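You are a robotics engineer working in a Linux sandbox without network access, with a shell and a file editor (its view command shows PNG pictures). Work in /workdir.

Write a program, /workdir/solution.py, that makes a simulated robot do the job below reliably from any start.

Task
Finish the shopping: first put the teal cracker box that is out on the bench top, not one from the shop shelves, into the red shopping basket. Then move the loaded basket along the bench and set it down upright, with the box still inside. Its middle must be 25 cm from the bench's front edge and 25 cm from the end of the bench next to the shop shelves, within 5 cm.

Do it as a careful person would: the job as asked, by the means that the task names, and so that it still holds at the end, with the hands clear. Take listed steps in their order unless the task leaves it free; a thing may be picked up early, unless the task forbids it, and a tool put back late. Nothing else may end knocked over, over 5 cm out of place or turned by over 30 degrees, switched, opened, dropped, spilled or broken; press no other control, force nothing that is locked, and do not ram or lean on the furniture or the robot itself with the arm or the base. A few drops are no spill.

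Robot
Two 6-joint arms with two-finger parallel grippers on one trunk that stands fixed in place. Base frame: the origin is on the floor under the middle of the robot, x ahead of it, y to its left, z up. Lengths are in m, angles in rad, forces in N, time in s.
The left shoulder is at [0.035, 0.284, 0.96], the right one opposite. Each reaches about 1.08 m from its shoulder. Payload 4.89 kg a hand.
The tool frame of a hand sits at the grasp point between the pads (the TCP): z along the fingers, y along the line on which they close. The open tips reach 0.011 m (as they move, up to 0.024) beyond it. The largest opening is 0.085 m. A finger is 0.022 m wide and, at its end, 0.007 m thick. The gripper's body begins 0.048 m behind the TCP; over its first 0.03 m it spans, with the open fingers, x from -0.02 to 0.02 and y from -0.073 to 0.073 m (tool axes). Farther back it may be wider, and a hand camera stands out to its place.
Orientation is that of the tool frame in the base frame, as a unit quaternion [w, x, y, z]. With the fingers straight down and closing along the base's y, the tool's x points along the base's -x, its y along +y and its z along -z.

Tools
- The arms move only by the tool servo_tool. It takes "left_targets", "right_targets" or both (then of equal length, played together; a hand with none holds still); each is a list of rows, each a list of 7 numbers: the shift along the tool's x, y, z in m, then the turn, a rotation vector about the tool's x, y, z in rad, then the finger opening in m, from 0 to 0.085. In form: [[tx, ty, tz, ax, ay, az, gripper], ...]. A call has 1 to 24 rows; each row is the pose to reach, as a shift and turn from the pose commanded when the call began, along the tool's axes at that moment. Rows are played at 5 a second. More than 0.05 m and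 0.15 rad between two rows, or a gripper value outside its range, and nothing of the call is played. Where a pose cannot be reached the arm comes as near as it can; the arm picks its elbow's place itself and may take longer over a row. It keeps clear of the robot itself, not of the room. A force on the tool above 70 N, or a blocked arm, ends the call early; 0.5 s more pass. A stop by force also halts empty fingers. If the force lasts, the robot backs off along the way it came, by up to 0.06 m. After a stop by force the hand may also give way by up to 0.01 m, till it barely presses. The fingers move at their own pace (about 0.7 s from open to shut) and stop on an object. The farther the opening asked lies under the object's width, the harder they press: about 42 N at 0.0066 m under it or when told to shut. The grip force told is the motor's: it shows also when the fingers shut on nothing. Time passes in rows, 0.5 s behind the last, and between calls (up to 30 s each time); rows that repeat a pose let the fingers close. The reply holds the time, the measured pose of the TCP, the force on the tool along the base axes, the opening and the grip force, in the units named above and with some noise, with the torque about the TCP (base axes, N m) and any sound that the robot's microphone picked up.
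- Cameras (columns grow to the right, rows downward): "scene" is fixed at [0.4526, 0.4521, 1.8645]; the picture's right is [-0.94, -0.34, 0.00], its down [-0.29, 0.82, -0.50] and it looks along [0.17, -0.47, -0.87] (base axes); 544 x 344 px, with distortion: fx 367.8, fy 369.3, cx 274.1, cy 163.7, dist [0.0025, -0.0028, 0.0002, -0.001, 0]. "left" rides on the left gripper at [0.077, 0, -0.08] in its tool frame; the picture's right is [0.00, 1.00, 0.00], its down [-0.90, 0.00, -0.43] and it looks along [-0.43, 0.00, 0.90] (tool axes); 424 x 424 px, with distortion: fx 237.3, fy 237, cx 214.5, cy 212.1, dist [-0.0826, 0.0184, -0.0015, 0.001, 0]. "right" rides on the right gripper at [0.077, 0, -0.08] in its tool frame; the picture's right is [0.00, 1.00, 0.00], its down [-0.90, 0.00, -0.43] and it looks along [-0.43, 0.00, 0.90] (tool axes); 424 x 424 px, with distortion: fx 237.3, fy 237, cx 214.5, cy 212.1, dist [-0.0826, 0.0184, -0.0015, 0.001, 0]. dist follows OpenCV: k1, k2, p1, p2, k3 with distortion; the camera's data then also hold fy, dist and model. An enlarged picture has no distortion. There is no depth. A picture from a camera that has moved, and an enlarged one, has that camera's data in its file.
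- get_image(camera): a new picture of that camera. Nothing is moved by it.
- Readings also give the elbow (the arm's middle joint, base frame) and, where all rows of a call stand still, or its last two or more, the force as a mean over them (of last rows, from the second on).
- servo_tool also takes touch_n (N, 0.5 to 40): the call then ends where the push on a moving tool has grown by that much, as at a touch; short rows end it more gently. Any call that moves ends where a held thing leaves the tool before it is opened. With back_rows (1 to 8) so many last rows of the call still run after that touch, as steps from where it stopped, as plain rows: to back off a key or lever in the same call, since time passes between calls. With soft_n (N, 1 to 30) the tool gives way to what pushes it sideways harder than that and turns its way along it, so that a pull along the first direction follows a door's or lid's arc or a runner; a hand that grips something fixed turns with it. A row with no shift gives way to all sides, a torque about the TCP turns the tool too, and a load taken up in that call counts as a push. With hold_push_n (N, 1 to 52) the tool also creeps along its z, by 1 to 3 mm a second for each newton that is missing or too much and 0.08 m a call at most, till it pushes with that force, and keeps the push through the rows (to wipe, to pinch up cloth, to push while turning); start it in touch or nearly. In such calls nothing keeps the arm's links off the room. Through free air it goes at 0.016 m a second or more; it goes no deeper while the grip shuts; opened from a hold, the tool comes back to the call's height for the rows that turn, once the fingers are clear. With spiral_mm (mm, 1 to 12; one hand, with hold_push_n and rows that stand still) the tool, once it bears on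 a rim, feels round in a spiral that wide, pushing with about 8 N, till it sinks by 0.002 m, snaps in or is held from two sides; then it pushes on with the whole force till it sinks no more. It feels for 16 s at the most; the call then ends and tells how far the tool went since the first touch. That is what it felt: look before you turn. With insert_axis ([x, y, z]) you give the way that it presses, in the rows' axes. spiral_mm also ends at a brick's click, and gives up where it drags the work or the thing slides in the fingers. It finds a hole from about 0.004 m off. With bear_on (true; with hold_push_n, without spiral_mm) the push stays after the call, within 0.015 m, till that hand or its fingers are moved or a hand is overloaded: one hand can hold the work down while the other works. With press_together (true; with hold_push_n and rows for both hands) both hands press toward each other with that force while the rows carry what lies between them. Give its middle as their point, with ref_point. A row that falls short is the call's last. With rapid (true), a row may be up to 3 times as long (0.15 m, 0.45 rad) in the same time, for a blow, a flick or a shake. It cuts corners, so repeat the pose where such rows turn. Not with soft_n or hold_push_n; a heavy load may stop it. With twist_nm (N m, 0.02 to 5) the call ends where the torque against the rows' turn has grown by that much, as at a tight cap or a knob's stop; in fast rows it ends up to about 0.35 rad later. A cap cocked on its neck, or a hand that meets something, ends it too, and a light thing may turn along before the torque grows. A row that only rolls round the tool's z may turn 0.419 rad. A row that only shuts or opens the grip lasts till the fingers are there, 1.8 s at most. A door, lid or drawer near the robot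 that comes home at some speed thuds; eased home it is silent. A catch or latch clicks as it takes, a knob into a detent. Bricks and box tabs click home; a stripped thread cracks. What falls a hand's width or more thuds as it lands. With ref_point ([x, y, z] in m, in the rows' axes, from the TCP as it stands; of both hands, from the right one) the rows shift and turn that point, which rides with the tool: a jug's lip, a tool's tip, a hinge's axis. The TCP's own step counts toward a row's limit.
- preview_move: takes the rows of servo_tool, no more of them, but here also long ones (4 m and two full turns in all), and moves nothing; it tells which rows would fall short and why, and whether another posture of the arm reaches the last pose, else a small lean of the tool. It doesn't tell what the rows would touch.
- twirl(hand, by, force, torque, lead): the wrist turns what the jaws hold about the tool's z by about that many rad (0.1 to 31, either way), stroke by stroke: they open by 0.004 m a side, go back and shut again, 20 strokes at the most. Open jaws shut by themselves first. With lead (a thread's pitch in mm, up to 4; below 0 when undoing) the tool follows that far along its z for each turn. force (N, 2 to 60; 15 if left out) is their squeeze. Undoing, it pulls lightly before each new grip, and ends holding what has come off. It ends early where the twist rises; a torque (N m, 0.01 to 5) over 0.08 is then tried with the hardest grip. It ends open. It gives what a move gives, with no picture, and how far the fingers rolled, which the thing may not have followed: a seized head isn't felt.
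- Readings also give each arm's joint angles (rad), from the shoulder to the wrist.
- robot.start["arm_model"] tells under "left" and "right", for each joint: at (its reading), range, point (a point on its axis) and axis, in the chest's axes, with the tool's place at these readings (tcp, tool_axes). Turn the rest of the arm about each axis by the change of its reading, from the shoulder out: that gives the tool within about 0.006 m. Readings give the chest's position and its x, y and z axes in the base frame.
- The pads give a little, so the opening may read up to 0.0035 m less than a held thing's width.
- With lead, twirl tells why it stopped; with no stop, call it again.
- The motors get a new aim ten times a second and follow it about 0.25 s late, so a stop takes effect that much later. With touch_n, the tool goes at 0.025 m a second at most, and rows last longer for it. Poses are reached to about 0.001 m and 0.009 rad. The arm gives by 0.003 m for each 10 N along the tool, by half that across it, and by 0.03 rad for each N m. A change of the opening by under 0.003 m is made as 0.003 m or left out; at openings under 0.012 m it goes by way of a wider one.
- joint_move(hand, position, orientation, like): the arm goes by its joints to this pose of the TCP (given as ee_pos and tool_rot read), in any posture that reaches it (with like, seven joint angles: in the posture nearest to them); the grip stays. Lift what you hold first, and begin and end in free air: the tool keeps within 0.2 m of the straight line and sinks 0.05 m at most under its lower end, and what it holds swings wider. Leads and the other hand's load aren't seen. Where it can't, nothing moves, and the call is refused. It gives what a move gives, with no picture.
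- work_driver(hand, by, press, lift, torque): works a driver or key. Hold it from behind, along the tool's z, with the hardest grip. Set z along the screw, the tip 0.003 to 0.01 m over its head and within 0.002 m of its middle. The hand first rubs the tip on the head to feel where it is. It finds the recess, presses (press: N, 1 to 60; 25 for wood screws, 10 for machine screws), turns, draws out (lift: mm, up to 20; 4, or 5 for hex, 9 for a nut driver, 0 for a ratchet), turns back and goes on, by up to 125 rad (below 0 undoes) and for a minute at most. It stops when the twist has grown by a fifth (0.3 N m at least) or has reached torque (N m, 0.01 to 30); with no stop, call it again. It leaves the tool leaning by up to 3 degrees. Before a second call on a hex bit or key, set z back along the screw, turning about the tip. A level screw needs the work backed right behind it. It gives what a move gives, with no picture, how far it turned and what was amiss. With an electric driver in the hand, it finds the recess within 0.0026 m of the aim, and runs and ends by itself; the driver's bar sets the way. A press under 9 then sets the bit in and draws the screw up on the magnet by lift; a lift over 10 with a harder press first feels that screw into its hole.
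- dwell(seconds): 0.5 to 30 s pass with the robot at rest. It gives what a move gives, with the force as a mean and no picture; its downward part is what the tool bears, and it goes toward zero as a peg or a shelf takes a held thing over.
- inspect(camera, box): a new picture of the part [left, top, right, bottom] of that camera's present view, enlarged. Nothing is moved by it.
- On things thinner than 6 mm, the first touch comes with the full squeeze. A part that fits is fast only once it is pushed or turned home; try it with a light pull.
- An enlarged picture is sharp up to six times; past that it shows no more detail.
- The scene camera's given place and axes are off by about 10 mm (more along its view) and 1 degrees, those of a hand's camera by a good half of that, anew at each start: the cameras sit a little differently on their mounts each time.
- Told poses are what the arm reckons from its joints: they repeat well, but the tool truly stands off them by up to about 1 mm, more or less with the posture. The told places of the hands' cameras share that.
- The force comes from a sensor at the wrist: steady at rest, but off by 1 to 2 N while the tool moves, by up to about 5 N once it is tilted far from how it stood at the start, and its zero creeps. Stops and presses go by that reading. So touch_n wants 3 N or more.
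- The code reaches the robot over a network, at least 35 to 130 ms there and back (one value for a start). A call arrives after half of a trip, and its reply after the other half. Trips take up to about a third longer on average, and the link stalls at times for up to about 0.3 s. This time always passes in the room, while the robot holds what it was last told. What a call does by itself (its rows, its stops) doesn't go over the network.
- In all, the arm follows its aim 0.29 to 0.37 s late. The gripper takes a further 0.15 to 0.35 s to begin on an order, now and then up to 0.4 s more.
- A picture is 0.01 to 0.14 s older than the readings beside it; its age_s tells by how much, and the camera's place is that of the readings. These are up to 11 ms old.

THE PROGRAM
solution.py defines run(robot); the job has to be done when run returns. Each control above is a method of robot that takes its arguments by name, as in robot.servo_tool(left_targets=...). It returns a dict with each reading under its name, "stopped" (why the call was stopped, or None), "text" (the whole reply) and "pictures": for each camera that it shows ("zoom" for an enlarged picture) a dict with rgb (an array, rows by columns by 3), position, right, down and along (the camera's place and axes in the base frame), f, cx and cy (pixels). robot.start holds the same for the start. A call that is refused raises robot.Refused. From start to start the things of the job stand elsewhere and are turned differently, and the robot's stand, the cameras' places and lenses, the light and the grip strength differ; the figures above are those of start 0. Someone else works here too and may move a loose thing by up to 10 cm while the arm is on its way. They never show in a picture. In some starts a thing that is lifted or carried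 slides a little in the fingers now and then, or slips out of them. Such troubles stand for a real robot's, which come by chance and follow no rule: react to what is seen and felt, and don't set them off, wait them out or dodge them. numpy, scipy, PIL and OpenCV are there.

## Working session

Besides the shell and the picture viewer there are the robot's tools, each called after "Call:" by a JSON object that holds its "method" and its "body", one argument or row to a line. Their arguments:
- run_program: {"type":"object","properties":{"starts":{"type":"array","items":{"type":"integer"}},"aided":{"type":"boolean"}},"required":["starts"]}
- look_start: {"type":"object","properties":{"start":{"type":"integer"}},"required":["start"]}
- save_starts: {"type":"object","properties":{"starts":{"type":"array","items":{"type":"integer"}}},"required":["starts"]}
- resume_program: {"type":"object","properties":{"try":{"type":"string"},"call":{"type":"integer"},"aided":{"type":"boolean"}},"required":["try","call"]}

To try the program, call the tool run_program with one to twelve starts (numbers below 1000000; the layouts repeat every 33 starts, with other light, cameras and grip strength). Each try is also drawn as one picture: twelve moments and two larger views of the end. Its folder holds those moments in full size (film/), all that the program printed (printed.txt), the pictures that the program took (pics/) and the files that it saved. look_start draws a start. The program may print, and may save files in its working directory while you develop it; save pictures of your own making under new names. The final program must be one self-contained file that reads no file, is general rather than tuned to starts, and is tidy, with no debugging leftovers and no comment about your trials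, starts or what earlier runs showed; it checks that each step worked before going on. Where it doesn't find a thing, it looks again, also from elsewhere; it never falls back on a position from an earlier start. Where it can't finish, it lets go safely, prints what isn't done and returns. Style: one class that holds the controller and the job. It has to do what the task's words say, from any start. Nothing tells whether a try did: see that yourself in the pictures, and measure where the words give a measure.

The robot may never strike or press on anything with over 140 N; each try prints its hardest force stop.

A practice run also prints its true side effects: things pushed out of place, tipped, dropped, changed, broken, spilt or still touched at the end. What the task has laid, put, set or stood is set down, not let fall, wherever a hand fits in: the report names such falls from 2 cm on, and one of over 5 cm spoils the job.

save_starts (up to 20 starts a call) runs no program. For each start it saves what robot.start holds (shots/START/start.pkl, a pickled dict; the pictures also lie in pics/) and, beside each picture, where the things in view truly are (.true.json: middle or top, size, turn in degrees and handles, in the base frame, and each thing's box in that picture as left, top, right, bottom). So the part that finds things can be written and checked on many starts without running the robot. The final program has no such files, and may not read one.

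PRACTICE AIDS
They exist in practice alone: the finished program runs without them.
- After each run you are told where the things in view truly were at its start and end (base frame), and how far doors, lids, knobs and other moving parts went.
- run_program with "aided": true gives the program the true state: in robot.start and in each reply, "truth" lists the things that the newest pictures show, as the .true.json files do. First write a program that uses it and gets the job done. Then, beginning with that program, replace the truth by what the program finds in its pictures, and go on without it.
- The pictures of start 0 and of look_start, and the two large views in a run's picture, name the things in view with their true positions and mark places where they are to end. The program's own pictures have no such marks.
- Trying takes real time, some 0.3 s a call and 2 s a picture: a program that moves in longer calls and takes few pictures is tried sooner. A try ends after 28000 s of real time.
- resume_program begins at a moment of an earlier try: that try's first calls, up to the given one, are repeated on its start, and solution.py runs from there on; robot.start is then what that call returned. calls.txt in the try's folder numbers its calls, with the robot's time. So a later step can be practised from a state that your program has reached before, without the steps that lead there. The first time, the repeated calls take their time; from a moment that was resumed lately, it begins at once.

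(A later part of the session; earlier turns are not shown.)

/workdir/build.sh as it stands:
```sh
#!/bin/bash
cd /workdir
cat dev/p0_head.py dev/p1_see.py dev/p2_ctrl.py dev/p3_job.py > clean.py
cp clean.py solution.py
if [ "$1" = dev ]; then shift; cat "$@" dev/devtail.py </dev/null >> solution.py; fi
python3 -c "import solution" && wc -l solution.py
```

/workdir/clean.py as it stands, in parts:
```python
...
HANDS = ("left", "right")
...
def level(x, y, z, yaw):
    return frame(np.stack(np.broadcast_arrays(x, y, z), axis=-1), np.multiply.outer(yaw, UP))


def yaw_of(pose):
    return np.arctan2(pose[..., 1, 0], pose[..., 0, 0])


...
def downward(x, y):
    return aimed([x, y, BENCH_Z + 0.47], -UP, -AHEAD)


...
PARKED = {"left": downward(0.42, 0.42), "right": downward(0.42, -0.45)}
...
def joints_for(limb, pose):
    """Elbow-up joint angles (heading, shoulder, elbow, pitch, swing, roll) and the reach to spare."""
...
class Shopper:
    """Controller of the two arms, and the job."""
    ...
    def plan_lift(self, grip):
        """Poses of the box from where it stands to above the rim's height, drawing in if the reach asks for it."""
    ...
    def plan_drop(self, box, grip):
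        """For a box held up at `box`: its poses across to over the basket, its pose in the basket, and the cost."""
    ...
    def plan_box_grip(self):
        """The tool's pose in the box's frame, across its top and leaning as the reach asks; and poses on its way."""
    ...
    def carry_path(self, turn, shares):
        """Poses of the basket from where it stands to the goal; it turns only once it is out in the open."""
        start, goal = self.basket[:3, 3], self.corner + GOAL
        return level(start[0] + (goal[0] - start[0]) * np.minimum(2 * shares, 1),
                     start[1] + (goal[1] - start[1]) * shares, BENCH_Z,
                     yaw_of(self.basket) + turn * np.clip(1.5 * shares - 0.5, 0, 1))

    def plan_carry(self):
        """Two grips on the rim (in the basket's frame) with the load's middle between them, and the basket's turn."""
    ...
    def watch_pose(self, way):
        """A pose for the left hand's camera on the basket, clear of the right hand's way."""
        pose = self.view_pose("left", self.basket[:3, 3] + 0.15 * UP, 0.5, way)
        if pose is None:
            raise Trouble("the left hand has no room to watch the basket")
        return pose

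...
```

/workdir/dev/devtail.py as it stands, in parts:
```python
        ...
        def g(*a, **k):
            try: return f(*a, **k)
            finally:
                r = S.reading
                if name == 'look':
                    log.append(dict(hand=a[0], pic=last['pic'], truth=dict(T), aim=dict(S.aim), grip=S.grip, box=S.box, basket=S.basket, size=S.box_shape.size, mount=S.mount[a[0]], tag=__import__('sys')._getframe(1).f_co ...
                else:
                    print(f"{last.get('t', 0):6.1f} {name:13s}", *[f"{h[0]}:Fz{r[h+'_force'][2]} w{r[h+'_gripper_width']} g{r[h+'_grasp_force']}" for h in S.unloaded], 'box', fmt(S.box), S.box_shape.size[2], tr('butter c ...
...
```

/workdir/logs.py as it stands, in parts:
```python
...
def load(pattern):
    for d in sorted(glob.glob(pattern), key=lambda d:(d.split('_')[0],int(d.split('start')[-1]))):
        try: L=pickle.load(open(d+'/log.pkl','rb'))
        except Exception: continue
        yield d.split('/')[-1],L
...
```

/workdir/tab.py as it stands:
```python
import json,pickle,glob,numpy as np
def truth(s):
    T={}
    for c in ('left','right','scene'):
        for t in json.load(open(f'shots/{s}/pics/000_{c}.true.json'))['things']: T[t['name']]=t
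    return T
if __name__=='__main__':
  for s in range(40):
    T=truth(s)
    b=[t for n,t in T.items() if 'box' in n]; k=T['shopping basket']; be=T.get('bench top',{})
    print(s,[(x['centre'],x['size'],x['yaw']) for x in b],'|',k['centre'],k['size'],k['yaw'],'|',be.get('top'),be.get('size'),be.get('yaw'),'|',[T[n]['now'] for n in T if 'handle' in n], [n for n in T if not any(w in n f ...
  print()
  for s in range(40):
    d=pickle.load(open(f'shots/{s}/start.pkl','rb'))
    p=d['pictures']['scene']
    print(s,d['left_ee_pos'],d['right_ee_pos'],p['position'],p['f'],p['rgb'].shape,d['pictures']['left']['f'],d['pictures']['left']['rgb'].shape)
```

```bash
cd /workdir && cat dev/p2_ctrl.py
```

```text
class Shopper:
    """Controller of the two arms, and the job."""

    def __init__(self, robot):
        self.robot = robot
        self.reading = robot.start
        chest = np.array(robot.start["chest position"])
        self.limb = {hand: limb_from(robot.start["arm_model"][hand], chest) for hand in HANDS}
        self.aim = {hand: self.measured(hand) for hand in HANDS}
        self.opening = dict.fromkeys(HANDS, OPEN)
        self.mount = dict.fromkeys(HANDS, CAMERA)
        self.unloaded = {}              # for each hand that is at a grip, its upward force before it took hold
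        self.corner = None
        self.basket = None
        self.box = None
        self.box_shape = BOXES[0]
        self.grip = None                # the right hand's pose in the box's frame, while it holds the box

    # ------------------------------------------------------------ moving

    def measured(self, hand):
        w, x, y, z = self.reading[hand + "_tool_rot"]
        return frame(self.reading[hand + "_ee_pos"], Rotation.from_quat([x, y, z, w]).as_rotvec())

    def play(self, paths, **options):
        """Run the hands through their poses, one to a row. False if a call was stopped."""
        for first in range(0, len(next(iter(paths.values()))), 24):
            part = {hand: path[first:first + 24] for hand, path in paths.items()}
            rows = {hand + "_targets": [[*shift, *turn, self.opening[hand]] for shift, turn in
                                        zip(*(v.tolist() for v in offset_to(self.aim[hand], path)))]
                    for hand, path in part.items()}
            self.reading = self.robot.servo_tool(**rows, **options)
            stopped = bool(self.reading["stopped"])
            for hand, path in part.items():
                self.aim[hand] = self.measured(hand) if stopped else path[-1]
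            if stopped:
                return False
        return True

    def sweep(self, paths, step=0.045, **options):
        """Follow finely drawn paths together from where the hands are, starting and ending gently."""
        paths = {hand: np.concatenate([[self.aim[hand]], path]) for hand, path in paths.items()}
        paces = [np.maximum(np.linalg.norm(shift, axis=-1) / step, np.linalg.norm(turn, axis=-1) / (3 * step))
                 for shift, turn in (offset_to(path[:-1], path[1:]) for path in paths.values())]
        way = np.concatenate([[0], np.cumsum(np.max(paces, axis=0) + 1e-9)])
        at = np.interp(eased(int(1.5 * way[-1]) + 1) * way[-1], way, np.arange(len(way)))
        before = np.minimum(at.astype(int), len(way) - 2)
        share = (at - before)[:, None]
        rows = {}
        for hand, path in paths.items():
            shift, turn = offset_to(path[before], path[before + 1])
            rows[hand] = path[before] @ frame(shift * share, turn * share)
        return self.play(rows, **options)

    def line(self, goals, step=0.03, **options):
        return self.sweep({hand: [goal] for hand, goal in goals.items()}, step, **options)

    def set_fingers(self, hands, opening):
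        self.opening.update(dict.fromkeys(hands, opening))
        self.play({hand: np.array([self.aim[hand]] * 3) for hand in hands})

    def upward_forces(self, hands):
        self.reading = self.robot.dwell(seconds=0.6)
        return {hand: self.reading[hand + "_mean force"][2] for hand in hands}

    def route(self, goals):
        """Paths through free air to the goals, directly or by a detour; None if there are none."""
        now = {hand: joints_for(self.limb[hand], self.aim[hand])[0] for hand in HANDS}
        ends = {hand: joints_for(self.limb[hand], goals.get(hand, self.aim[hand]))[0] for hand in HANDS}
        for way in ("direct", "high", "parked"):
            arms = {}
            for hand in HANDS:
                middle = (now[hand] + ends[hand]) / 2
                if hand in goals and way == "high":
                    middle[1] -= 0.2
                if hand in goals and way == "parked":
                    middle[:5] = joints_for(self.limb[hand], PARKED[hand])[0][:5]
                joints = np.concatenate([np.linspace(now[hand], middle, 30), np.linspace(middle, ends[hand], 30)])
                arms[hand] = arm_at(self.limb[hand], joints)
            gaps = [self.clearance(*arms[hand][1:]).min(axis=-1) for hand in goals]
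            gaps += [arms[hand][0][:, 2, 3] - BENCH_Z - UPRIGHT[2] - 0.03 for hand in goals]
            gaps.append(gap_between(arms["left"][1:], arms["right"][1:]) - 0.015)
            if all(gap.min() > min(0.02, gap[0] - 0.003, gap[-1] - 0.003) for gap in gaps):
                return {hand: arms[hand][0] for hand in goals}
        return None

    def park(self):
        """Bring the empty hands out of the way, the one that is free to go first."""
        for hand in HANDS + HANDS:
            if hand not in self.unloaded and apart(self.aim[hand], PARKED[hand])[0] > 0.01:
                paths = self.route({hand: PARKED[hand]})
                if paths is not None:
                    self.sweep(paths)

    def travel(self, goals):
        """Bring empty hands to the goals; if the arms are in each other's way, they are parked first."""
        paths = self.route(goals)
        if paths is None:
            self.park()
            paths = self.route(goals)
        if paths is None:
            raise Trouble("there is no free way for the arms")
        if not self.sweep(paths) or any(apart(self.measured(hand), goals[hand])[0] > 0.01 for hand in goals):
            raise Trouble("an arm did not get to its place")

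    # ------------------------------------------------------------ holding

    def reach_for(self, grips):
        """Feel the way from the standoffs to the grips."""
        self.unloaded = self.upward_forces(grips)
        self.line(grips, touch_n=7)
        if any(apart(self.aim[hand], grip)[0] > 0.006 for hand, grip in grips.items()):
            raise Trouble("a hand met something on the way to its grip")

    def holds(self, hand):
        return (self.reading[hand + "_grasp_force"] > 5
                and self.reading[hand + "_gripper_width"] > max(self.opening[hand] + 0.001, 0.006))

    def bring(self, paths, step, **options):
        """Move what the hands hold."""
        arrived = self.sweep(paths, step, **options)
        if not all(self.holds(hand) for hand in paths):
            raise Trouble("the load slipped out of the fingers")
        if not arrived:
            raise Trouble("the load met something on its way")

    def set_down(self):
        """Lower the hands that hold something until it stands and they no longer bear its weight."""
        hands = [hand for hand in self.unloaded if self.holds(hand)]
        for stage in range(12):
            forces = self.upward_forces(hands)
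            bearing = [hand for hand in hands if self.holds(hand) and forces[hand] < self.unloaded[hand] - 2]
            if not bearing:
                return
            if stage == 0 or not self.reading["stopped"] and stage % 4 == 0:
                self.line({hand: raised(self.aim[hand], -0.05) for hand in bearing}, 0.006, touch_n=4)
            else:
                self.line({hand: raised(self.aim[hand], -0.002) for hand in bearing})

    def let_go(self):
        """Set down whatever is held, open the fingers and draw the hands back."""
        hands = list(self.unloaded)
        if hands:
            self.set_down()
            self.set_fingers(hands, OPEN if len(hands) == 1 else RIM_OPEN)
            self.unloaded, self.grip = {}, None
            self.line({hand: standoff(self.aim[hand]) for hand in hands})
        self.opening = dict.fromkeys(HANDS, OPEN)

    # ------------------------------------------------------------ planning

    def clearance(self, middles, radii, basket=None):
        """Gaps from each of an arm's balls to the furniture and the basket."""
        gaps = middles[..., 2] - BENCH_Z - HANDLE_TOP + np.maximum(0.35 - middles[..., 0], 0) * 3
        if self.corner is not None:
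            places = (middles - self.corner)[..., None, :]
            gaps = np.maximum(FURNITURE[:, 0] - places, places - FURNITURE[:, 1]).max(axis=-1).min(axis=-1)
        basket = self.basket if basket is None else basket
        if basket is not None:
            inside = placed(np.linalg.inv(basket), middles)
            above = np.maximum(inside[..., 2] - HANDLE_TOP + 0.006, 0)
            gaps = np.minimum(gaps, np.hypot(rim_distance(inside), above) - 0.006)
        return gaps - radii

    def strain(self, hand, paths, held_basket=None):
        """How near paths (..., poses, 4, 4) come to the arm's limits and to things; inf beyond. Also the arm's balls."""
        joints, spare = joints_for(self.limb[hand], paths)
        _, middles, radii = arm_at(self.limb[hand], joints)
        gaps = self.clearance(middles, radii, held_basket)
        gap = gaps[..., :-FINGER_BALLS].min(axis=-1)
        cost = (15 * np.maximum(0.06 - spare, 0) + 15 * np.maximum(0.025 - gap, 0)
                + np.maximum(np.abs(joints[..., 4]) - 0.7, 0) + np.maximum(np.abs(joints[..., 5]) - 2.7, 0))
        if held_basket is None:
            cost += 30 * np.maximum(0.008 - gaps[..., -FINGER_BALLS:].min(axis=-1), 0)
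        cost = np.where((spare > 0.008) & (gap > 0), cost, np.inf).max(axis=-1)
        wraps = np.any(np.abs(np.diff(joints[..., 5], axis=-1)) > np.pi, axis=-1)
        return np.where(wraps, np.inf, cost), (middles, radii)

    def balls(self, hand, poses):
        """The balls of an arm at all these poses, as one set."""
        _, middles, radii = arm_at(self.limb[hand], joints_for(self.limb[hand], np.reshape(poses, (-1, 4, 4)))[0])
        return middles.reshape(-1, 3), np.tile(radii, len(middles))

    def view_pose(self, hand, target, distance, avoid, elsewhere=False):
        """A pose from which the hand's camera looks down on target, clear of the other hand's poses `avoid`."""
        tilt, side, roll = grid(np.radians([8, 20, 32, 44]), np.radians(np.arange(0, 360, 30)),
                                np.radians(np.arange(0, 360, 30)))
        ray = np.stack([np.sin(tilt) * np.cos(side), np.sin(tilt) * np.sin(side), -np.cos(tilt)], axis=-1)
        eyes = aimed(target - distance * ray, ray, np.stack([np.cos(roll), np.sin(roll), 0 * roll], axis=-1))
        poses = eyes @ frame(turn=-0.24 * AHEAD) @ np.linalg.inv(CAMERA)
        cost, (middles, radii) = self.strain(hand, poses[:, None])
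        gap = gap_between((middles[:, 0], radii), self.balls(OTHER[hand], avoid))
        moves = joints_for(self.limb[hand], poses)[0] - joints_for(self.limb[hand], self.aim[hand])[0]
        cost = cost + 1.5 * tilt**2 + 0.08 * np.abs(moves).sum(axis=-1) + 5 * np.maximum(0.12 - gap, 0)
        cost[(gap < 0.04) | (poses[:, 2, 3] < BENCH_Z + HANDLE_TOP + 0.06)] = np.inf
        if elsewhere:
            cost[np.linalg.norm(eyes[:, :3, 3] - (self.aim[hand] @ CAMERA)[:3, 3], axis=-1) < 0.1] = np.inf
        return poses[np.argmin(cost)] if np.isfinite(cost.min()) else None

    def plan_lift(self, grip):
        """Poses of the box from where it stands to above the rim's height, drawing in if the reach asks for it."""
        t = np.linspace(0, 1, 7)
        draw, side = grid([0, 0.04, 0.08, 0.12, 0.17, 0.22], np.radians([180, 155, 205, 250]))
        shifts = np.stack([np.outer(draw * np.cos(side), t**2), np.outer(draw * np.sin(side), t**2),
                           np.outer(0 * draw + HANDLE_TOP + 0.035, t)], axis=-1)
        paths = frame(shifts) @ self.box
        cost = self.strain("right", paths @ grip)[0] + 4 * draw
        corners = placed(np.linalg.inv(self.basket) @ paths[:, :-1], CUBE * self.box_shape.size)
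        narrower = np.tan(WALL_LEAN) * np.maximum(BASKET_HEIGHT - corners[..., 2], 0)
        cost += 100 * np.maximum(0.025 - (rim_distance(corners) + narrower).min(axis=(-1, -2)), 0)
        return paths[np.argmin(cost)], cost.min()

    def plan_drop(self, box, grip):
        """For a box held up at `box`: its poses across to over the basket, its pose in the basket, and the cost."""
        size = self.box_shape.size
        turns = np.radians(np.arange(-180, 181, 15))
        yaws = yaw_of(box) + turns - yaw_of(self.basket)
        extent = np.stack([np.abs(np.cos(yaws)), np.abs(np.sin(yaws))], axis=-1)
        extent = (extent * size[0] + extent[:, ::-1] * size[1]) / 2
        shares = np.stack(grid(*[[0, -0.5, 0.5, -1, 1]] * 2), axis=-1)
        spots, cost = [], 0.06 * np.abs(turns)
        for room, height, weight in ((RIM - 0.055, box[2, 3] - BENCH_Z, 2), (FOOT - 0.03, BASKET_FLOOR + size[2] / 2, 8)):
            xy = (room - extent)[:, None] * shares
            poses = self.basket @ level(xy[..., 0], xy[..., 1], height, yaws[:, None])
            costs = self.strain("right", (poses @ grip)[:, :, None])[0] + weight * np.linalg.norm(xy, axis=-1)
            spots.append(poses[np.arange(len(turns)), np.argmin(costs, axis=1)])
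            cost = cost + np.where(np.all(extent < room, axis=-1), costs.min(axis=1), np.inf)
        over, down = spots
        t = np.linspace(0, 1, 13)
        across = level(*np.moveaxis(box[:3, 3] + (over[:, None, :3, 3] - box[:3, 3]) * t[:, None], -1, 0),
                       yaw_of(box) + np.outer(turns, t))
        cost = cost + self.strain("right", np.concatenate([across, down[:, None]], axis=1) @ grip)[0]
        best = np.argmin(cost)
        return across[best], down[best], cost[best]

    def plan_box_grip(self):
        """The tool's pose in the box's frame, across its top and leaning as the reach asks; and poses on its way."""
        best = (np.inf, None, None)
        for side, lean in product((1, -1), np.radians([0, 15, 25, 35, 45, -15])):
            grip = pinch(UP * self.box_shape.size[2] / 2, -UP, side * AHEAD, lean, 0.028)
            lift, cost = self.plan_lift(grip)
            cost += self.strain("right", np.array([standoff(self.box @ grip), self.box @ grip]))[0] + 1.2 * lean**2
            if cost < best[0]:
                across, down, drop_cost = self.plan_drop(lift[-1], grip)
                if cost + drop_cost < best[0]:
                    best = (cost + drop_cost, grip, np.array([*across[::4], down]) @ grip)
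        if best[1] is None:
            raise Trouble("the box and the basket are not both within reach")
        return best[1:]

    def carry_path(self, turn, shares):
        """Poses of the basket from where it stands to the goal; it turns only once it is out in the open."""
        start, goal = self.basket[:3, 3], self.corner + GOAL
        return level(start[0] + (goal[0] - start[0]) * np.minimum(2 * shares, 1),
                     start[1] + (goal[1] - start[1]) * shares, BENCH_Z,
                     yaw_of(self.basket) + turn * np.clip(1.5 * shares - 0.5, 0, 1))

    def plan_carry(self):
        """Two grips on the rim (in the basket's frame) with the load's middle between them, and the basket's turn."""
        box = np.linalg.inv(self.basket) @ self.box
        balance = BOX_SHARE * box[:2, 3]
        angles = np.radians(np.arange(0, 360, 5))
        rays = np.stack([np.cos(angles), np.sin(angles)], axis=-1) + 1e-9
        runs = (RIM_MIDDLE - np.sign(rays) * balance) / np.abs(rays)
        spots = balance + rays * runs.min(axis=-1, keepdims=True)
        outward = np.eye(3)[np.argmin(runs, axis=-1)] * np.sign(np.pad(rays, ((0, 0), (0, 1))))
        along = np.cross(UP, outward)
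        spots = np.column_stack([spots, np.full(len(spots), BASKET_HEIGHT)])
        from_corner = np.abs(along[:, :2]) @ RIM_MIDDLE - np.abs(dot(spots, along))
        from_box = np.maximum(np.abs(placed(np.linalg.inv(box), spots)) - np.divide(self.box_shape.size, 2), 0)
        usable = (from_corner > RIM_CORNER + 0.008) & (np.linalg.norm(from_box, axis=-1) > 0.05)
        sides, leans = grid([1, -1], np.radians([0, 15, 25, 35, 42, -15, -25, -35]))
        down = -np.cos(WALL_LEAN) * UP - np.sin(WALL_LEAN) * outward
        grips = pinch(spots[:, None], down[:, None], along[:, None] * sides[:, None], leans, 0.031)
        opposite = (np.arange(len(angles)) + len(angles) // 2) % len(angles)
        index = np.cumsum(usable) - 1
        backs = frame(np.outer([-HOVER, 0, 0, 0, 0, 0, -HOVER], UP))
        best = (np.inf, None, None)
        for turn in np.radians([0, 15, -15, 30, -30, 45, -45, 65, -65, 90, -90]):
            if 0.7 * abs(turn) > best[0]:
                break
            baskets = self.carry_path(turn, np.array([0, 0, 0.25, 0.5, 0.75, 1, 1]))
            baskets[1:-1, 2, 3] += CARRY_HEIGHT
            costs, arms = {}, {}
            for hand in HANDS:
                cost, arms[hand] = self.strain(hand, baskets @ grips[usable][:, :, None] @ backs, baskets)
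                costs[hand] = np.full(grips.shape[:2], np.inf)
                costs[hand][usable] = cost + np.where(leans < 0, 1.3, 0.8) * leans**2
            pairs = costs["right"][:, :, None] + costs["left"][opposite][:, None, :] + 0.7 * abs(turn)
            for spot, right, left in zip(*np.unravel_index(np.argsort(pairs, axis=None)[:300], pairs.shape)):
                if pairs[spot, right, left] >= best[0]:
                    break
                gap = gap_between((arms["right"][0][index[spot], right], arms["right"][1]),
                                  (arms["left"][0][index[opposite[spot]], left], arms["left"][1])).min()
                cost = pairs[spot, right, left] + 10 * max(0.08 - gap, 0)
                if gap > 0.03 and cost < best[0]:
                    best = (cost, {"right": grips[spot, right], "left": grips[opposite[spot], left]}, turn)
        if best[1] is None:
            raise Trouble("the hands cannot carry the basket from where it stands")
        return best[1:]
```

```bash
cd /workdir && cat dev/p3_job.py && cat dev/devtail.py && cat tplan.py
```

```text
    # ------------------------------------------------------------ looking

    def look(self, hand):
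        """A view from the hand's camera, without what the fingers, the other arm and a held box hide."""
        blockers = [placed(self.aim[hand], part) for part in finger_parts(self.reading[hand + "_gripper_width"])]
        blockers += [middle + 1.7 * radius * CUBE for middle, radius in zip(*self.balls(OTHER[hand], self.aim[OTHER[hand]]))]
        if self.grip is not None:
            blockers.append(placed(self.aim["right"] @ np.linalg.inv(self.grip), 1.15 * CUBE * self.box_shape.size))
        return view_from(self.robot.get_image(camera=hand)["pictures"][hand], self.mount[hand], blockers)

    def survey(self):
        """Learn how the cameras sit, roughly where the basket and the box are, and where the bench's corner is."""
        self.travel({"left": downward(0.53, 0.33), "right": downward(0.53, -0.33)})
        for hand in HANDS:
            pictures = [reply["pictures"][hand] for reply in (self.robot.start, self.robot.get_image(camera=hand))]
            self.mount[hand] = camera_mount(pictures, self.reading[hand + "_gripper_width"])
        views = [self.look(hand) for hand in HANDS]
        basket, box = sight(views, [BASKET]), sight(views[1:], BOXES)
        self.basket = basket.pose if certain(basket, 0.1) else None
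        self.box = box.pose if box else None
        beyond = 0.15 + (0 if self.basket is None else self.basket[1, 3])
        corners = [bench_corner(views[0], beyond)]
        for x, y in ((0.56, 0.5), (0.46, 0.42), (0.6, 0.4), (0.46, 0.62), (0.42, 0.25)):
            self.travel({"left": downward(x, y)})
            corners.append(bench_corner(self.look("left"), beyond))
            for (first, first_clarity), (second, second_clarity) in combinations(corners, 2):
                if np.linalg.norm(first - second) < 0.025 and min(first_clarity, second_clarity) > 1.5:
                    self.corner = np.append((first + second) / 2, BENCH_Z)
                    return
        raise Trouble("the bench's corner was not found")

    def search(self, hand, shapes, last, places, distance):
        """Look down on the last known place and then on the others until a view shows the thing well."""
        for place in ([] if last is None else [last[:3, 3]]) + [self.corner + [x, y, 0] for x, y in places]:
            for attempt in range(3):
                target = np.append(place[:2], BENCH_Z + 0.15)
                pose = self.view_pose(hand, target, distance, self.aim[OTHER[hand]], elsewhere=attempt > 0)
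                if pose is None:
                    break
                self.travel({hand: pose})
                view = self.look(hand)
                sighting = sight([view], shapes, last, self.corner[1])
                if certain(sighting, 0.85):
                    return sighting, view
                if sighting is None or sighting.match < 0.3:
                    break
                place = sighting.pose[:3, 3]
        return None, None

    def find_things(self):
        """Find the basket and the box anew."""
        self.travel({"right": PARKED["right"]})
        basket, view = self.search("left", [BASKET], self.basket, product((0.25, 0.4), (-0.6, -0.3, -0.9)), 0.5)
        if basket is None:
            raise Trouble("the basket was not found")
        self.basket = basket.pose
        box = sight([view], BOXES, None, self.corner[1])
        if box is None or box.match < 0.3 or not self.in_basket(box.pose):
            last = box.pose if certain(box, 0.5) else self.box
            self.travel({"left": PARKED["left"]})
            box = self.search("right", BOXES, last, product((0.15, 0.35), (-1, -0.75, -1.25, -0.5)), 0.36)[0]
        if box is None:
            raise Trouble("the box was not found")
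        self.box, self.box_shape = box.pose, box.shape

    def in_basket(self, box):
        return rim_distance(placed(np.linalg.inv(self.basket), box[None, :3, 3]))[0] < -0.02

    def box_moved(self, seen, by):
        """Look at the box again from where the right hand is."""
        box = sight([self.look("right")], [self.box_shape], self.box, self.corner[1])
        if not certain(box, seen):
            raise Trouble("the box is no longer where it was")
        shift, turn = apart(self.box, box.pose)
        self.box = box.pose
        return max(shift, 0.1 * turn) > by

    def basket_moved(self, hands, seen, by):
        """Look at the basket again from where these hands are."""
        basket = sight([self.look(hand) for hand in hands], [BASKET], self.basket, self.corner[1])
        if not certain(basket, seen):
            raise Trouble("the basket is no longer where it was")
        shift, turn = apart(self.basket, basket.pose)
        if self.in_basket(self.box):
            self.box = basket.pose @ np.linalg.inv(self.basket) @ self.box
        self.basket = basket.pose
        return max(shift, 0.2 * turn) > by

    def watch_pose(self, way):
        """A pose for the left hand's camera on the basket, clear of the right hand's way."""
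        pose = self.view_pose("left", self.basket[:3, 3] + 0.15 * UP, 0.5, way)
        if pose is None:
            raise Trouble("the left hand has no room to watch the basket")
        return pose

    # ------------------------------------------------------------ the job

    def grip_box(self):
        """Take the box by its top, no harder than needed."""
        if self.box_shape.size == FLAT:
            raise Trouble("the box lies flat and is too wide for the fingers")
        grip, way = self.plan_box_grip()
        self.travel({"left": self.watch_pose(way), "right": standoff(self.box @ grip)})
        if self.box_moved(0.5, 0.015):
            raise Trouble("the box has been moved")
        self.line({"right": standoff(self.box @ grip)})
        self.reach_for({"right": self.box @ grip})
        planned = self.box
        if self.box_moved(0.2, 0.02):
            raise Trouble("the box has been moved")
        self.box = planned
        for opening in (0.049, 0.046, 0.043, 0.040, 0.037):
            self.set_fingers(["right"], opening)
            if self.reading["right_grasp_force"] > BOX_GRIP:
                break
        if not self.holds("right") or not 0.044 < self.reading["right_gripper_width"] < 0.062:
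            raise Trouble("the fingers did not close on the box")
        self.grip = grip

    def load_box(self):
        """Lift the box over the rim and stand it in the basket. If that cannot be done, it is put back."""
        self.grip_box()
        way = np.array([self.box])
        try:
            self.basket_moved(["left"], 0.45, 0)
            way = self.plan_lift(self.grip)[0]
            self.bring({"right": way @ self.grip}, 0.03)
            self.basket_moved(["left"], 0.45, 0)
            for _ in range(4):
                across, down, cost = self.plan_drop(way[-1], self.grip)
                if not np.isfinite(cost):
                    raise Trouble("the basket is out of the box's reach")
                poses = np.array([*across[::4], down]) @ self.grip
                if gap_between(self.balls("left", self.aim["left"]), self.balls("right", poses)) < 0.035:
                    self.travel({"left": self.watch_pose(poses)})
                way = np.concatenate([way, across])
                self.bring({"right": across @ self.grip}, 0.03)
                if not self.basket_moved(["left"], 0.3, 0.015):
                    break
            else:
                raise Trouble("the basket does not stay in its place")
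            way = np.concatenate([way, [down]])
            self.bring({"right": [raised(down, 0.04) @ self.grip]}, 0.03, touch_n=8)
            self.box = down
        except Trouble:
            self.box = self.aim["right"] @ np.linalg.inv(self.grip)
            if self.holds("right"):
                here = np.argmin(np.linalg.norm(way[:, :3, 3] - self.box[:3, 3], axis=-1))
                if here > 1:
                    self.sweep({"right": way[here - 1:0:-1] @ self.grip}, 0.03)
                self.box = way[0]
            raise
        self.let_go()

    def carry_basket(self):
        """Take the basket by two sides of its rim, so that it stays level, and carry it to the goal."""
        grips, turn = self.plan_carry()
        self.opening = dict.fromkeys(HANDS, RIM_OPEN)
        self.travel({hand: standoff(self.basket @ grips[hand]) for hand in HANDS})
        if self.basket_moved(HANDS, 0, 0.02):
            raise Trouble("the basket has been moved")
        self.line({hand: standoff(self.basket @ grips[hand]) for hand in HANDS})
        self.reach_for({hand: self.basket @ grips[hand] for hand in HANDS})
        planned = self.basket
        if self.basket_moved(HANDS, 0, 0.02):
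            raise Trouble("the basket has been moved")
        self.basket = planned
        self.set_fingers(HANDS, 0.0)
        if not all(self.holds(hand) and self.reading[hand + "_gripper_width"] < 0.03 for hand in HANDS):
            raise Trouble("the fingers did not close on the rim")
        path = raised(self.carry_path(turn, np.linspace(0, 1, 31)), CARRY_HEIGHT)
        try:
            self.bring({hand: path[:1] @ grips[hand] for hand in HANDS}, 0.008)
            self.bring({hand: path @ grips[hand] for hand in HANDS}, 0.025)
        finally:
            now = self.aim["left"] @ np.linalg.inv(grips["left"])
            now = level(*now[:2, 3], BENCH_Z, yaw_of(now))
            self.box, self.basket = now @ np.linalg.inv(self.basket) @ self.box, now
        self.let_go()

    def run(self):
        """Look, do the next step that is open, and look again, until all is done."""
        missing = "the box is not in the basket, and the basket has not been moved"
        for _ in range(ROUNDS):
            try:
                if self.corner is None:
                    self.survey()
                self.find_things()
                off_goal = np.linalg.norm(self.basket[:3, 3] - self.corner - GOAL)
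                if not self.in_basket(self.box):
                    missing = "the box is not in the basket, and the basket is not at its place"
                    self.load_box()
                elif off_goal > GOAL_TOLERANCE:
                    missing = "the loaded basket is not at its place"
                    self.carry_basket()
                else:
                    self.park()
                    print(f"Done: the box is in the basket, which stands {100 * off_goal:.1f} cm from its mark.")
                    return
            except (Trouble, self.robot.Refused) as trouble:
                print(f"Setback: {trouble}.")
                self.let_go()
        self.park()
        print(f"Not done: {missing}.")


def run(robot):
    Shopper(robot).run()


# ---- development only: records what the program saw and did
def run(robot):
    import pickle, functools, time
    out = open('say.txt', 'w'); T = {}; log = []; last = {}
    class Proxy:
        start = robot.start; Refused = robot.Refused
        def __getattr__(self, name):
            def call(**k):
                r = getattr(robot, name)(**k)
                for t in r.get('truth', []): T[t['name']] = t
                last['t'] = r.get('time', last.get('t'))
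                if name == 'get_image': last['pic'] = r['pictures'][k['camera']]
                elif r.get('stopped') or r.get('heard'): print('   stop', (r['stopped'] or '')[:90], r.get('heard'), file=out)
                return r
            return call
    S = Shopper(Proxy())
    def tr(n):
        t = T.get(n); return None if t is None else (t['centre'], t['yaw'], t.get('tilt'))
    def fmt(p): return None if p is None else (p[:3, 3].round(3).tolist(), round(float(np.degrees(yaw_of(p)))))
    def wrap(name):
        f = getattr(S, name)
        def g(*a, **k):
            try: return f(*a, **k)
            finally:
                r = S.reading
                if name == 'look':
                    log.append(dict(hand=a[0], pic=last['pic'], truth=dict(T), aim=dict(S.aim), grip=S.grip, box=S.box, basket=S.basket, size=S.box_shape.size, mount=S.mount[a[0]], tag=__import__('sys')._getframe(1).f_code.co_name, reading={k: v for k, v in r.items() if k not in ('pictures', 'truth', 'arm_model')}))
                else:
                    print(f"{last.get('t', 0):6.1f} {name:13s}", *[f"{h[0]}:Fz{r[h+'_force'][2]} w{r[h+'_gripper_width']} g{r[h+'_grasp_force']}" for h in S.unloaded], 'box', fmt(S.box), S.box_shape.size[2], tr('butter cracker box') or '', 'bas', fmt(S.basket), tr('shopping basket') or '', file=out, flush=True)
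        setattr(S, name, g)
    for name in 'look survey find_things grip_box bring set_down let_go basket_moved box_moved reach_for park'.split(): wrap(name)
    global sight
    plain = sight
    def sight(*a, **k):
        s = plain(*a, **k)
        print('   sight', len(log) - 1, None if s is None else (s.shape.size[2], fmt(s.pose), round(float(s.seen), 2), round(float(s.match), 2), round(float(s.spill), 2)), file=out); return s
    if 'HOOK' in globals(): HOOK(S, T)
    try: S.run()
    finally:
        print('corner', S.corner, file=out); out.close()
        pickle.dump(dict(log=log, start=dict(robot.start), corner=S.corner), open('log.pkl', 'wb'))
import sys,time,pickle
exec(open('dev/p0_head.py').read()+open('dev/p2_ctrl.py').read())
from tab import truth
class Rb: pass
def setup(s,rng=None):
    r=Rb(); r.start=pickle.load(open(f'shots/{s}/start.pkl','rb')); S=Shopper(r); T=truth(s)
    b=T.get('bench top',{'top':{15:[.861,-.275],17:[.811,-.325],23:[.861,-.275],24:[.861,-.325]}.get(s)})['top']
    S.corner=level(b[0]-.401,b[1]+.975,.86,0.)
    k=T['shopping basket'];S.basket=level(*k['centre'][:2],.86,np.radians(k['yaw']))
    k=T['butter cracker box'];S.box=level(*k['centre'],np.radians(k['yaw']))
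    return S
if __name__=='__main__':
  for s in range(33):
    S=setup(s);t=time.time()
    try:
        grip,way=S.plan_box_grip();lift,c1=S.plan_lift(S.box,grip);ac,dn,c2=S.plan_drop(lift[-1],grip)
        t1=time.time()-t
        rel=lambda P:(np.linalg.inv(S.basket)@P)[:2,3].round(3)
        o=f"lean {np.degrees(np.arccos(-grip[2,2])):.0f} draw {np.linalg.norm(lift[-1][:2,3]-lift[0][:2,3]):.2f} c {c1:.2f} {c2:.2f} over {rel(ac[-1])} down {rel(dn)} turn {np.degrees(np.unwrap(yaw_of(ac))[-1]-yaw_of(ac[0])):.0f} t {t1:.1f}"
        S.box=dn;t=time.time();g,turn=S.plan_carry()
        B=S.carry_path(turn,np.linspace(0,1,9))
        o+=f" | turn {np.degrees(turn):.0f} "+' '.join(f"{h[0]} {g[h][:2,3].round(2)} {np.degrees(np.arccos(-g[h][2,2])):.0f} sp {joints_for(S.limb[h],B@g[h])[1].min():.3f}" for h in HANDS)+f" gap {gap_between(S.balls('left',B@g['left']),S.balls('right',B@g['right'])).min():.2f} t {time.time()-t:.1f}"
        print(s,o)
    except Trouble as e: print(s,e)
```

```bash
cd /workdir && cat > tplan.py <<'EOF'
import sys,time,pickle
exec(open('clean.py').read())
from tab import truth
class Rb: pass
TOPS={15:[.861,-.325],17:[.861,-.325],23:[.861,-.275],24:[.911,-.375]}
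def setup(s,rng=None):
    r=Rb(); r.start=pickle.load(open(f'shots/{s}/start.pkl','rb')); S=Shopper(r); T=truth(s)
    b=T.get('bench top',{'top':TOPS.get(s)})['top']
    S.corner=np.array([b[0]-.401,b[1]+.975,.86])
    k=T['shopping basket'];S.basket=level(*k['centre'][:2],.86,np.radians(k['yaw']))
    k=T['butter cracker box'];S.box=level(*k['centre'],np.radians(k['yaw']))
    return S
def one(s):
    S=setup(s);t=time.time()
    try:
        o=f"c {S.corner[:2].round(2)} "
        grip,way=S.plan_box_grip();lift,c1=S.plan_lift(grip);ac,dn,c2=S.plan_drop(lift[-1],grip)
        t1=time.time()-t
        rel=lambda P:(np.linalg.inv(S.basket)@P)[:2,3].round(2)
        o+=f"lean {np.degrees(np.arccos(-grip[2,2])):.0f} draw {np.linalg.norm(lift[-1][:2,3]-lift[0][:2,3]):.2f} c {c1:.2f} {c2:.2f} down {rel(dn)} turn {np.degrees(np.unwrap(yaw_of(ac))[-1]-yaw_of(ac[0])):.0f} t {t1:.1f}"
        w=S.watch_pose(way)
        S.box=dn;t=time.time();g,turn=S.plan_carry()
        B=S.carry_path(turn,np.linspace(0,1,9))
        o+=f" | turn {np.degrees(turn):.0f} "+' '.join(f"{h[0]} {np.degrees(np.arccos(-g[h][2,2])):.0f} sp {joints_for(S.limb[h],B@g[h])[1].min():.3f}" for h in HANDS)+f" t {time.time()-t:.1f}"
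        return f"{s} {o}"
    except Trouble as e: return f"{s} {o} {e}"
if __name__=='__main__':
    from multiprocessing import Pool
    for o in Pool(4).map(one,range(33)): print(o)
    S=setup(0)
    for h in HANDS: print(h,joints_for(S.limb[h],PARKED[h]))
    for x,y in ((.53,.33),(0.56, 0.5), (0.46, 0.42), (0.6, 0.4), (0.46, 0.62), (0.42, 0.25)): print(x,y,joints_for(S.limb['left'],downward(x,y)))
EOF
./build.sh dev && nproc && python3 tplan.py
```

```text
982 solution.py
2
0 c [0.46 0.6 ] lean 45 draw 0.00 c 0.00 0.15 down [-0.  0.] turn 30 t 1.8 | turn 0 l 8 sp 0.113 r 17 sp 0.089 t 2.2
1 c [0.46 0.7 ] lean 15 draw 0.00 c 0.00 0.37 down [0.   0.01] turn 60 t 0.9 | turn 0 l 8 sp 0.125 r 36 sp 0.085 t 5.4
2 c [0.51 0.7 ] lean 25 draw 0.00 c 0.00 0.16 down [ 0. -0.] turn -30 t 1.1 | turn 15 l 8 sp 0.109 r 43 sp 0.063 t 6.8
3 c [0.41 0.65] lean 25 draw 0.00 c 0.00 0.25 down [0. 0.] turn -15 t 1.6 | turn 0 l 8 sp 0.148 r 26 sp 0.071 t 2.3
4 c [0.46 0.7 ] lean 35 draw 0.00 c 0.00 0.29 down [0. 0.] turn 0 t 1.1 | turn 0 l 8 sp 0.112 r 26 sp 0.047 t 5.4
5 c [0.51 0.7 ] lean 45 draw 0.00 c 0.14 0.54 down [0. 0.] turn 45 t 1.1 | turn 0 l 17 sp 0.071 r 43 sp 0.047 t 8.0
6 c [0.46 0.65] lean 15 draw 0.00 c 0.00 0.13 down [0. 0.] turn -15 t 1.4 | turn 15 l 8 sp 0.077 r 17 sp 0.077 t 3.7
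7 c [0.41 0.7 ] lean 35 draw 0.00 c 0.00 0.22 down [-0.  0.] turn 30 t 1.4 | turn 0 l 8 sp 0.127 r 26 sp 0.079 t 2.3
8 c [0.51 0.65] lean 35 draw 0.17 c 1.03 0.61 down [ 0. -0.] turn -30 t 1.1 | turn 0 l 17 sp 0.075 r 36 sp 0.074 t 6.4
9 c [0.51 0.7 ] lean 45 draw 0.00 c 0.27 0.54 down [0. 0.] turn 60 t 2.1 | turn 15 l 17 sp 0.082 r 36 sp 0.067 t 4.9
10 c [0.51 0.7 ] lean 25 draw 0.00 c 0.00 0.16 down [0. 0.] turn -30 t 1.0 | turn 0 l 17 sp 0.091 r 36 sp 0.067 t 6.2
11 c [0.46 0.65] lean 15 draw 0.00 c 0.00 0.24 down [0. 0.] turn 60 t 0.9 | turn 0 l 17 sp 0.107 r 17 sp 0.079 t 3.7
12 c [0.41 0.65] lean 15 draw 0.00 c 0.00 0.04 down [-0.  0.] turn -15 t 0.9 | turn 0 l 8 sp 0.157 r 17 sp 0.101 t 0.8
13 c [0.51 0.65] lean 35 draw 0.22 c 0.88 0.34 down [0. 0.] turn -90 t 0.8 | turn 15 l 26 sp 0.098 r 26 sp 0.076 t 5.0
14 c [0.46 0.65] lean 35 draw 0.00 c 0.00 0.23 down [0. 0.] turn 15 t 1.5 | turn 0 l 8 sp 0.107 r 36 sp 0.070 t 4.2
15 c [0.46 0.65] lean 35 draw 0.00 c 0.00 0.28 down [0. 0.] turn 60 t 1.1 | turn 0 l 8 sp 0.110 r 36 sp 0.079 t 3.5
16 c [0.46 0.6 ] lean 15 draw 0.00 c 0.00 0.24 down [0. 0.] turn 15 t 0.6 | turn 30 l 26 sp 0.069 r 17 sp 0.088 t 7.3
17 c [0.46 0.65] lean 25 draw 0.00 c 0.00 0.13 down [0. 0.] turn 15 t 1.2 | turn 15 l 8 sp 0.089 r 26 sp 0.080 t 4.7
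18 c [0.51 0.65] lean 35 draw 0.00 c 0.00 0.46 down [0. 0.] turn -15 t 1.5 | turn 0 l 8 sp 0.113 r 36 sp 0.061 t 3.6
19 c [0.51 0.6 ] lean 25 draw 0.00 c 0.00 0.21 down [0. 0.] turn 30 t 1.0 | turn 15 l 26 sp 0.068 r 26 sp 0.100 t 8.4
20 c [0.46 0.65] lean 25 draw 0.00 c 0.00 0.23 down [-0.  0.] turn -30 t 1.8 | turn 0 l 8 sp 0.085 r 17 sp 0.078 t 4.3
21 c [0.41 0.6 ] lean 15 draw 0.00 c 0.00 0.05 down [ 0. -0.] turn -45 t 0.9 | turn 0 l 8 sp 0.149 r 8 sp 0.095 t 0.7
22 c [0.51 0.65] lean 35 draw 0.17 c 0.68 0.71 down [0. 0.] turn -30 t 1.4 | turn 0 l 17 sp 0.095 r 36 sp 0.067 t 3.8
23 c [0.46 0.7 ] lean 15 draw 0.00 c 0.02 0.95 down [ 0. -0.] turn 15 t 0.7 | turn 0 l 17 sp 0.129 r 26 sp 0.075 t 6.5
24 c [0.51 0.6 ] lean 15 draw 0.00 c 0.00 0.20 down [ 0. -0.] turn 0 t 1.3 | turn 0 l 8 sp 0.097 r 36 sp 0.061 t 6.9
25 c [0.46 0.65] lean 45 draw 0.00 c 0.02 0.32 down [-0.  0.] turn 75 t 1.2 | turn 0 l 17 sp 0.121 r 26 sp 0.079 t 1.7
26 c [0.46 0.65] lean 15 draw 0.00 c 0.00 0.21 down [-0.  0.] turn 15 t 0.9 | turn 0 l 8 sp 0.082 r 17 sp 0.078 t 3.1
27 c [0.46 0.6 ] lean 15 draw 0.00 c 0.00 0.25 down [ 0. -0.] turn 45 t 1.2 | turn 0 l 8 sp 0.090 r 17 sp 0.116 t 2.7
28 c [0.51 0.65] lean 35 draw 0.00 c 0.00 0.44 down [-0.  0.] turn -30 t 1.1 | turn 0 l 26 sp 0.094 r 26 sp 0.076 t 3.9
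29 c [0.46 0.6 ] lean 15 draw 0.00 c 0.00 0.00 down [0. 0.] turn 0 t 0.6 | turn 0 l 8 sp 0.093 r 17 sp 0.116 t 1.7
30 c [0.41 0.65] lean 0 draw 0.00 c 0.00 0.12 down [0. 0.] turn 0 t 0.6 | turn 0 l 8 sp 0.123 r 17 sp 0.112 t 0.8
31 c [0.51 0.65] lean 15 draw 0.00 c 0.00 0.29 down [0. 0.] turn -15 t 1.0 | turn 15 l 17 sp 0.084 r 26 sp 0.064 t 4.9
32 c [0.41 0.65] lean 25 draw 0.00 c 0.00 0.23 down [0. 0.] turn 30 t 0.8 | turn 0 l 8 sp 0.146 r 17 sp 0.105 t 0.3
left (array([ 0.38102352, -0.24463962,  1.28075053,  1.03611091,  0.        ,
        0.38102352]), array(0.16156923))
right (array([-0.46304224, -0.2421805 ,  1.27920047,  1.03701997,  0.        ,
       -0.46304224]), array(0.16121488))
0.53 0.33 (array([0.09444538, 0.03603232, 1.03639753, 1.07242985, 0.        ,
       0.09444538]), array(0.10707015))
0.56 0.5 (array([0.42620726, 0.10695197, 0.95921539, 1.06616736, 0.        ,
       0.42620726]), array(0.09201441))
0.46 0.42 (array([ 0.34128556, -0.15266831,  1.21149157,  1.05882326,  0.        ,
        0.34128556]), array(0.14509524))
0.6 0.4 (array([0.21338264, 0.1987761 , 0.84999479, 1.04877089, 0.        ,
       0.21338264]), array(0.07255387))
0.46 0.62 (array([ 0.76755691, -0.04109059,  1.11327972,  1.07218913,  0.        ,
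        0.76755691]), array(0.12311535))
0.42 0.25 (array([-0.09800007, -0.15698166,  1.2149775 ,  1.05799584,  0.        ,
       -0.09800007]), array(0.14590539))
```

Call:
{"method": "run_program", "body": {
  "starts": [0,6,25],
  "aided": true
}}

```text
start 0: the program ran to its end; ended at 155 s after 67 calls; force stops 0; side effects: none; picture: runs/011_start0/film.png
truly, at the start (base frame, m): butter cracker box middle [0.654, -0.327, 0.966], turned 34.0 degrees; shopping basket middle [0.752, 0.11, 0.975], turned 91.0 degrees; bench top top [0.861, -0.375, 0.86], turned -90.0 degrees; shopping basket right handle middle [0.747, 0.272, 1.094], turned to 90.0 degrees (shut 90.0, open -12.0); shopping basket left handle middle [0.755, -0.052, 1.094], turned to 90.0 degrees (shut 90.0, open -12.0)
truly, at the end (base frame, m): butter cracker box middle [0.711, 0.347, 0.97], turned 65.0 degrees; shopping basket middle [0.714, 0.346, 0.975], turned 92.0 degrees; bench top top [0.861, -0.375, 0.86], turned -90.0 degrees; shopping basket right handle middle [0.708, 0.508, 1.094], turned to 90.0 degrees (shut 90.0, open -12.0); flap middle [0.591, -0.655, 1.04], turned to -0.0 degrees (shut 0.0, open 170.0); shopping basket left handle middle [0.717, 0.184, 1.094], turned to 90.0 degrees (shut 90.0, open -12.0)
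truly, parts that move: shopping basket right handle turns from 90 (shut) to -12 (open) degrees: 90 at the start, 90 to 90 on the way, 90 at the end; shopping basket left handle turns from 90 (shut) to -12 (open) degrees: 90 at the start, 90 to 90 on the way, 90 at the end; flap turns from 0 (shut) to 170 (open) degrees: -0 at the start, -0 to -0 on the way, -0 at the end; void key slides from 0 (shut) to 3 (open) mm: -0 at the start, -0 to -0 on the way, -0 at the end; clear key slides from 0 (shut) to 3 (open) mm: -0 at the start, -0 to -0 on the way, -0 at the end; ink pad lid turns from 0 (shut) to 180 (open) degrees: -0 at the start, -0 to -0 on the way, -0 at the end; no sale key slides from 0 (shut) to 3 (open) mm: -0 at the start, -0 to -0 on the way, -0 at the end; total key slides from 0 (shut) to 3 (open) mm: -0 at the start, -0 to -0 on the way, -0 at the end
Done: the box is in the basket, which stands 0.1 cm from its mark.

start 6: the program ran to its end; ended at 141 s after 66 calls; force stops 0; side effects: none; picture: runs/011_start6/film.png
truly, at the start (base frame, m): butter cracker box middle [0.567, -0.287, 0.966], turned 91.0 degrees; shopping basket middle [0.627, -0.017, 0.975], turned 4.0 degrees; bench top top [0.861, -0.325, 0.86], turned -90.0 degrees; shopping basket left handle middle [0.466, -0.028, 1.094], turned to 90.0 degrees (shut 90.0, open -12.0)
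truly, at the end (base frame, m): butter cracker box middle [0.701, 0.398, 0.97], turned 91.0 degrees; shopping basket middle [0.708, 0.401, 0.975], turned 19.0 degrees; bench top top [0.861, -0.325, 0.86], turned -90.0 degrees; shopping basket left handle middle [0.554, 0.35, 1.094], turned to 90.0 degrees (shut 90.0, open -12.0); flap middle [0.591, -0.605, 1.04], turned to -0.0 degrees (shut 0.0, open 170.0)
truly, parts that move: shopping basket left handle turns from 90 (shut) to -12 (open) degrees: 90 at the start, 90 to 90 on the way, 90 at the end; flap turns from 0 (shut) to 170 (open) degrees: -0 at the start, -0 to -0 on the way, -0 at the end; shopping basket right handle turns from 90 (shut) to -12 (open) degrees: 90 at the start, 90 to 90 on the way, 90 at the end; ink pad lid turns from 0 (shut) to 180 (open) degrees: -0 at the start, -0 to -0 on the way, -0 at the end; cash drawer slides from 0 (shut) to 270 (open) mm: 0 at the start, 0 to 0 on the way, 0 at the end; void key slides from 0 (shut) to 3 (open) mm: -0 at the start, -0 to -0 on the way, -0 at the end; clear key slides from 0 (shut) to 3 (open) mm: -0 at the start, -0 to -0 on the way, -0 at the end; no sale key slides from 0 (shut) to 3 (open) mm: -0 at the start, -0 to -0 on the way, -0 at the end
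Done: the box is in the basket, which stands 0.7 cm from its mark.

start 25: the program ran to its end; ended at 148 s after 69 calls; force stops 0; side effects: none; picture: runs/011_start25/film.png
truly, at the start (base frame, m): butter cracker box middle [0.497, -0.592, 0.966], turned -82.0 degrees; shopping basket middle [0.756, 0.079, 0.975], turned -107.0 degrees; bench top top [0.861, -0.325, 0.86], turned -90.0 degrees
truly, at the end (base frame, m): butter cracker box middle [0.712, 0.395, 0.97], turned -22.0 degrees; shopping basket middle [0.71, 0.396, 0.975], turned -107.0 degrees; bench top top [0.861, -0.325, 0.86], turned -90.0 degrees; flap middle [0.591, -0.605, 1.04], turned to -0.0 degrees (shut 0.0, open 170.0); shopping basket right handle middle [0.664, 0.241, 1.094], turned to 90.0 degrees (shut 90.0, open -12.0); shopping basket left handle middle [0.758, 0.55, 1.094], turned to 90.0 degrees (shut 90.0, open -12.0); cocoa cookie box middle [0.591, -0.605, 0.95], turned -90.0 degrees
truly, parts that move: shopping basket left handle turns from 90 (shut) to -12 (open) degrees: 90 at the start, 90 to 90 on the way, 90 at the end; shopping basket right handle turns from 90 (shut) to -12 (open) degrees: 90 at the start, 90 to 90 on the way, 90 at the end; flap turns from 0 (shut) to 170 (open) degrees: -0 at the start, -0 to -0 on the way, -0 at the end; ink pad lid turns from 0 (shut) to 180 (open) degrees: -0 at the start, -0 to -0 on the way, -0 at the end; front case flap turns from 0 (shut) to 150 (open) degrees: -0 at the start, -0 to -0 on the way, -0 at the end; right case flap turns from 0 (shut) to 150 (open) degrees: -0 at the start, -0 to -0 on the way, -0 at the end; left case flap turns from 0 (shut) to 150 (open) degrees: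 -0 at the start, -0 to -0 on the way, -0 at the end; back case flap turns from 0 (shut) to 150 (open) degrees: -0 at the start, -0 to -0 on the way, -0 at the end
Done: the box is in the basket, which stands 0.5 cm from its mark.
```

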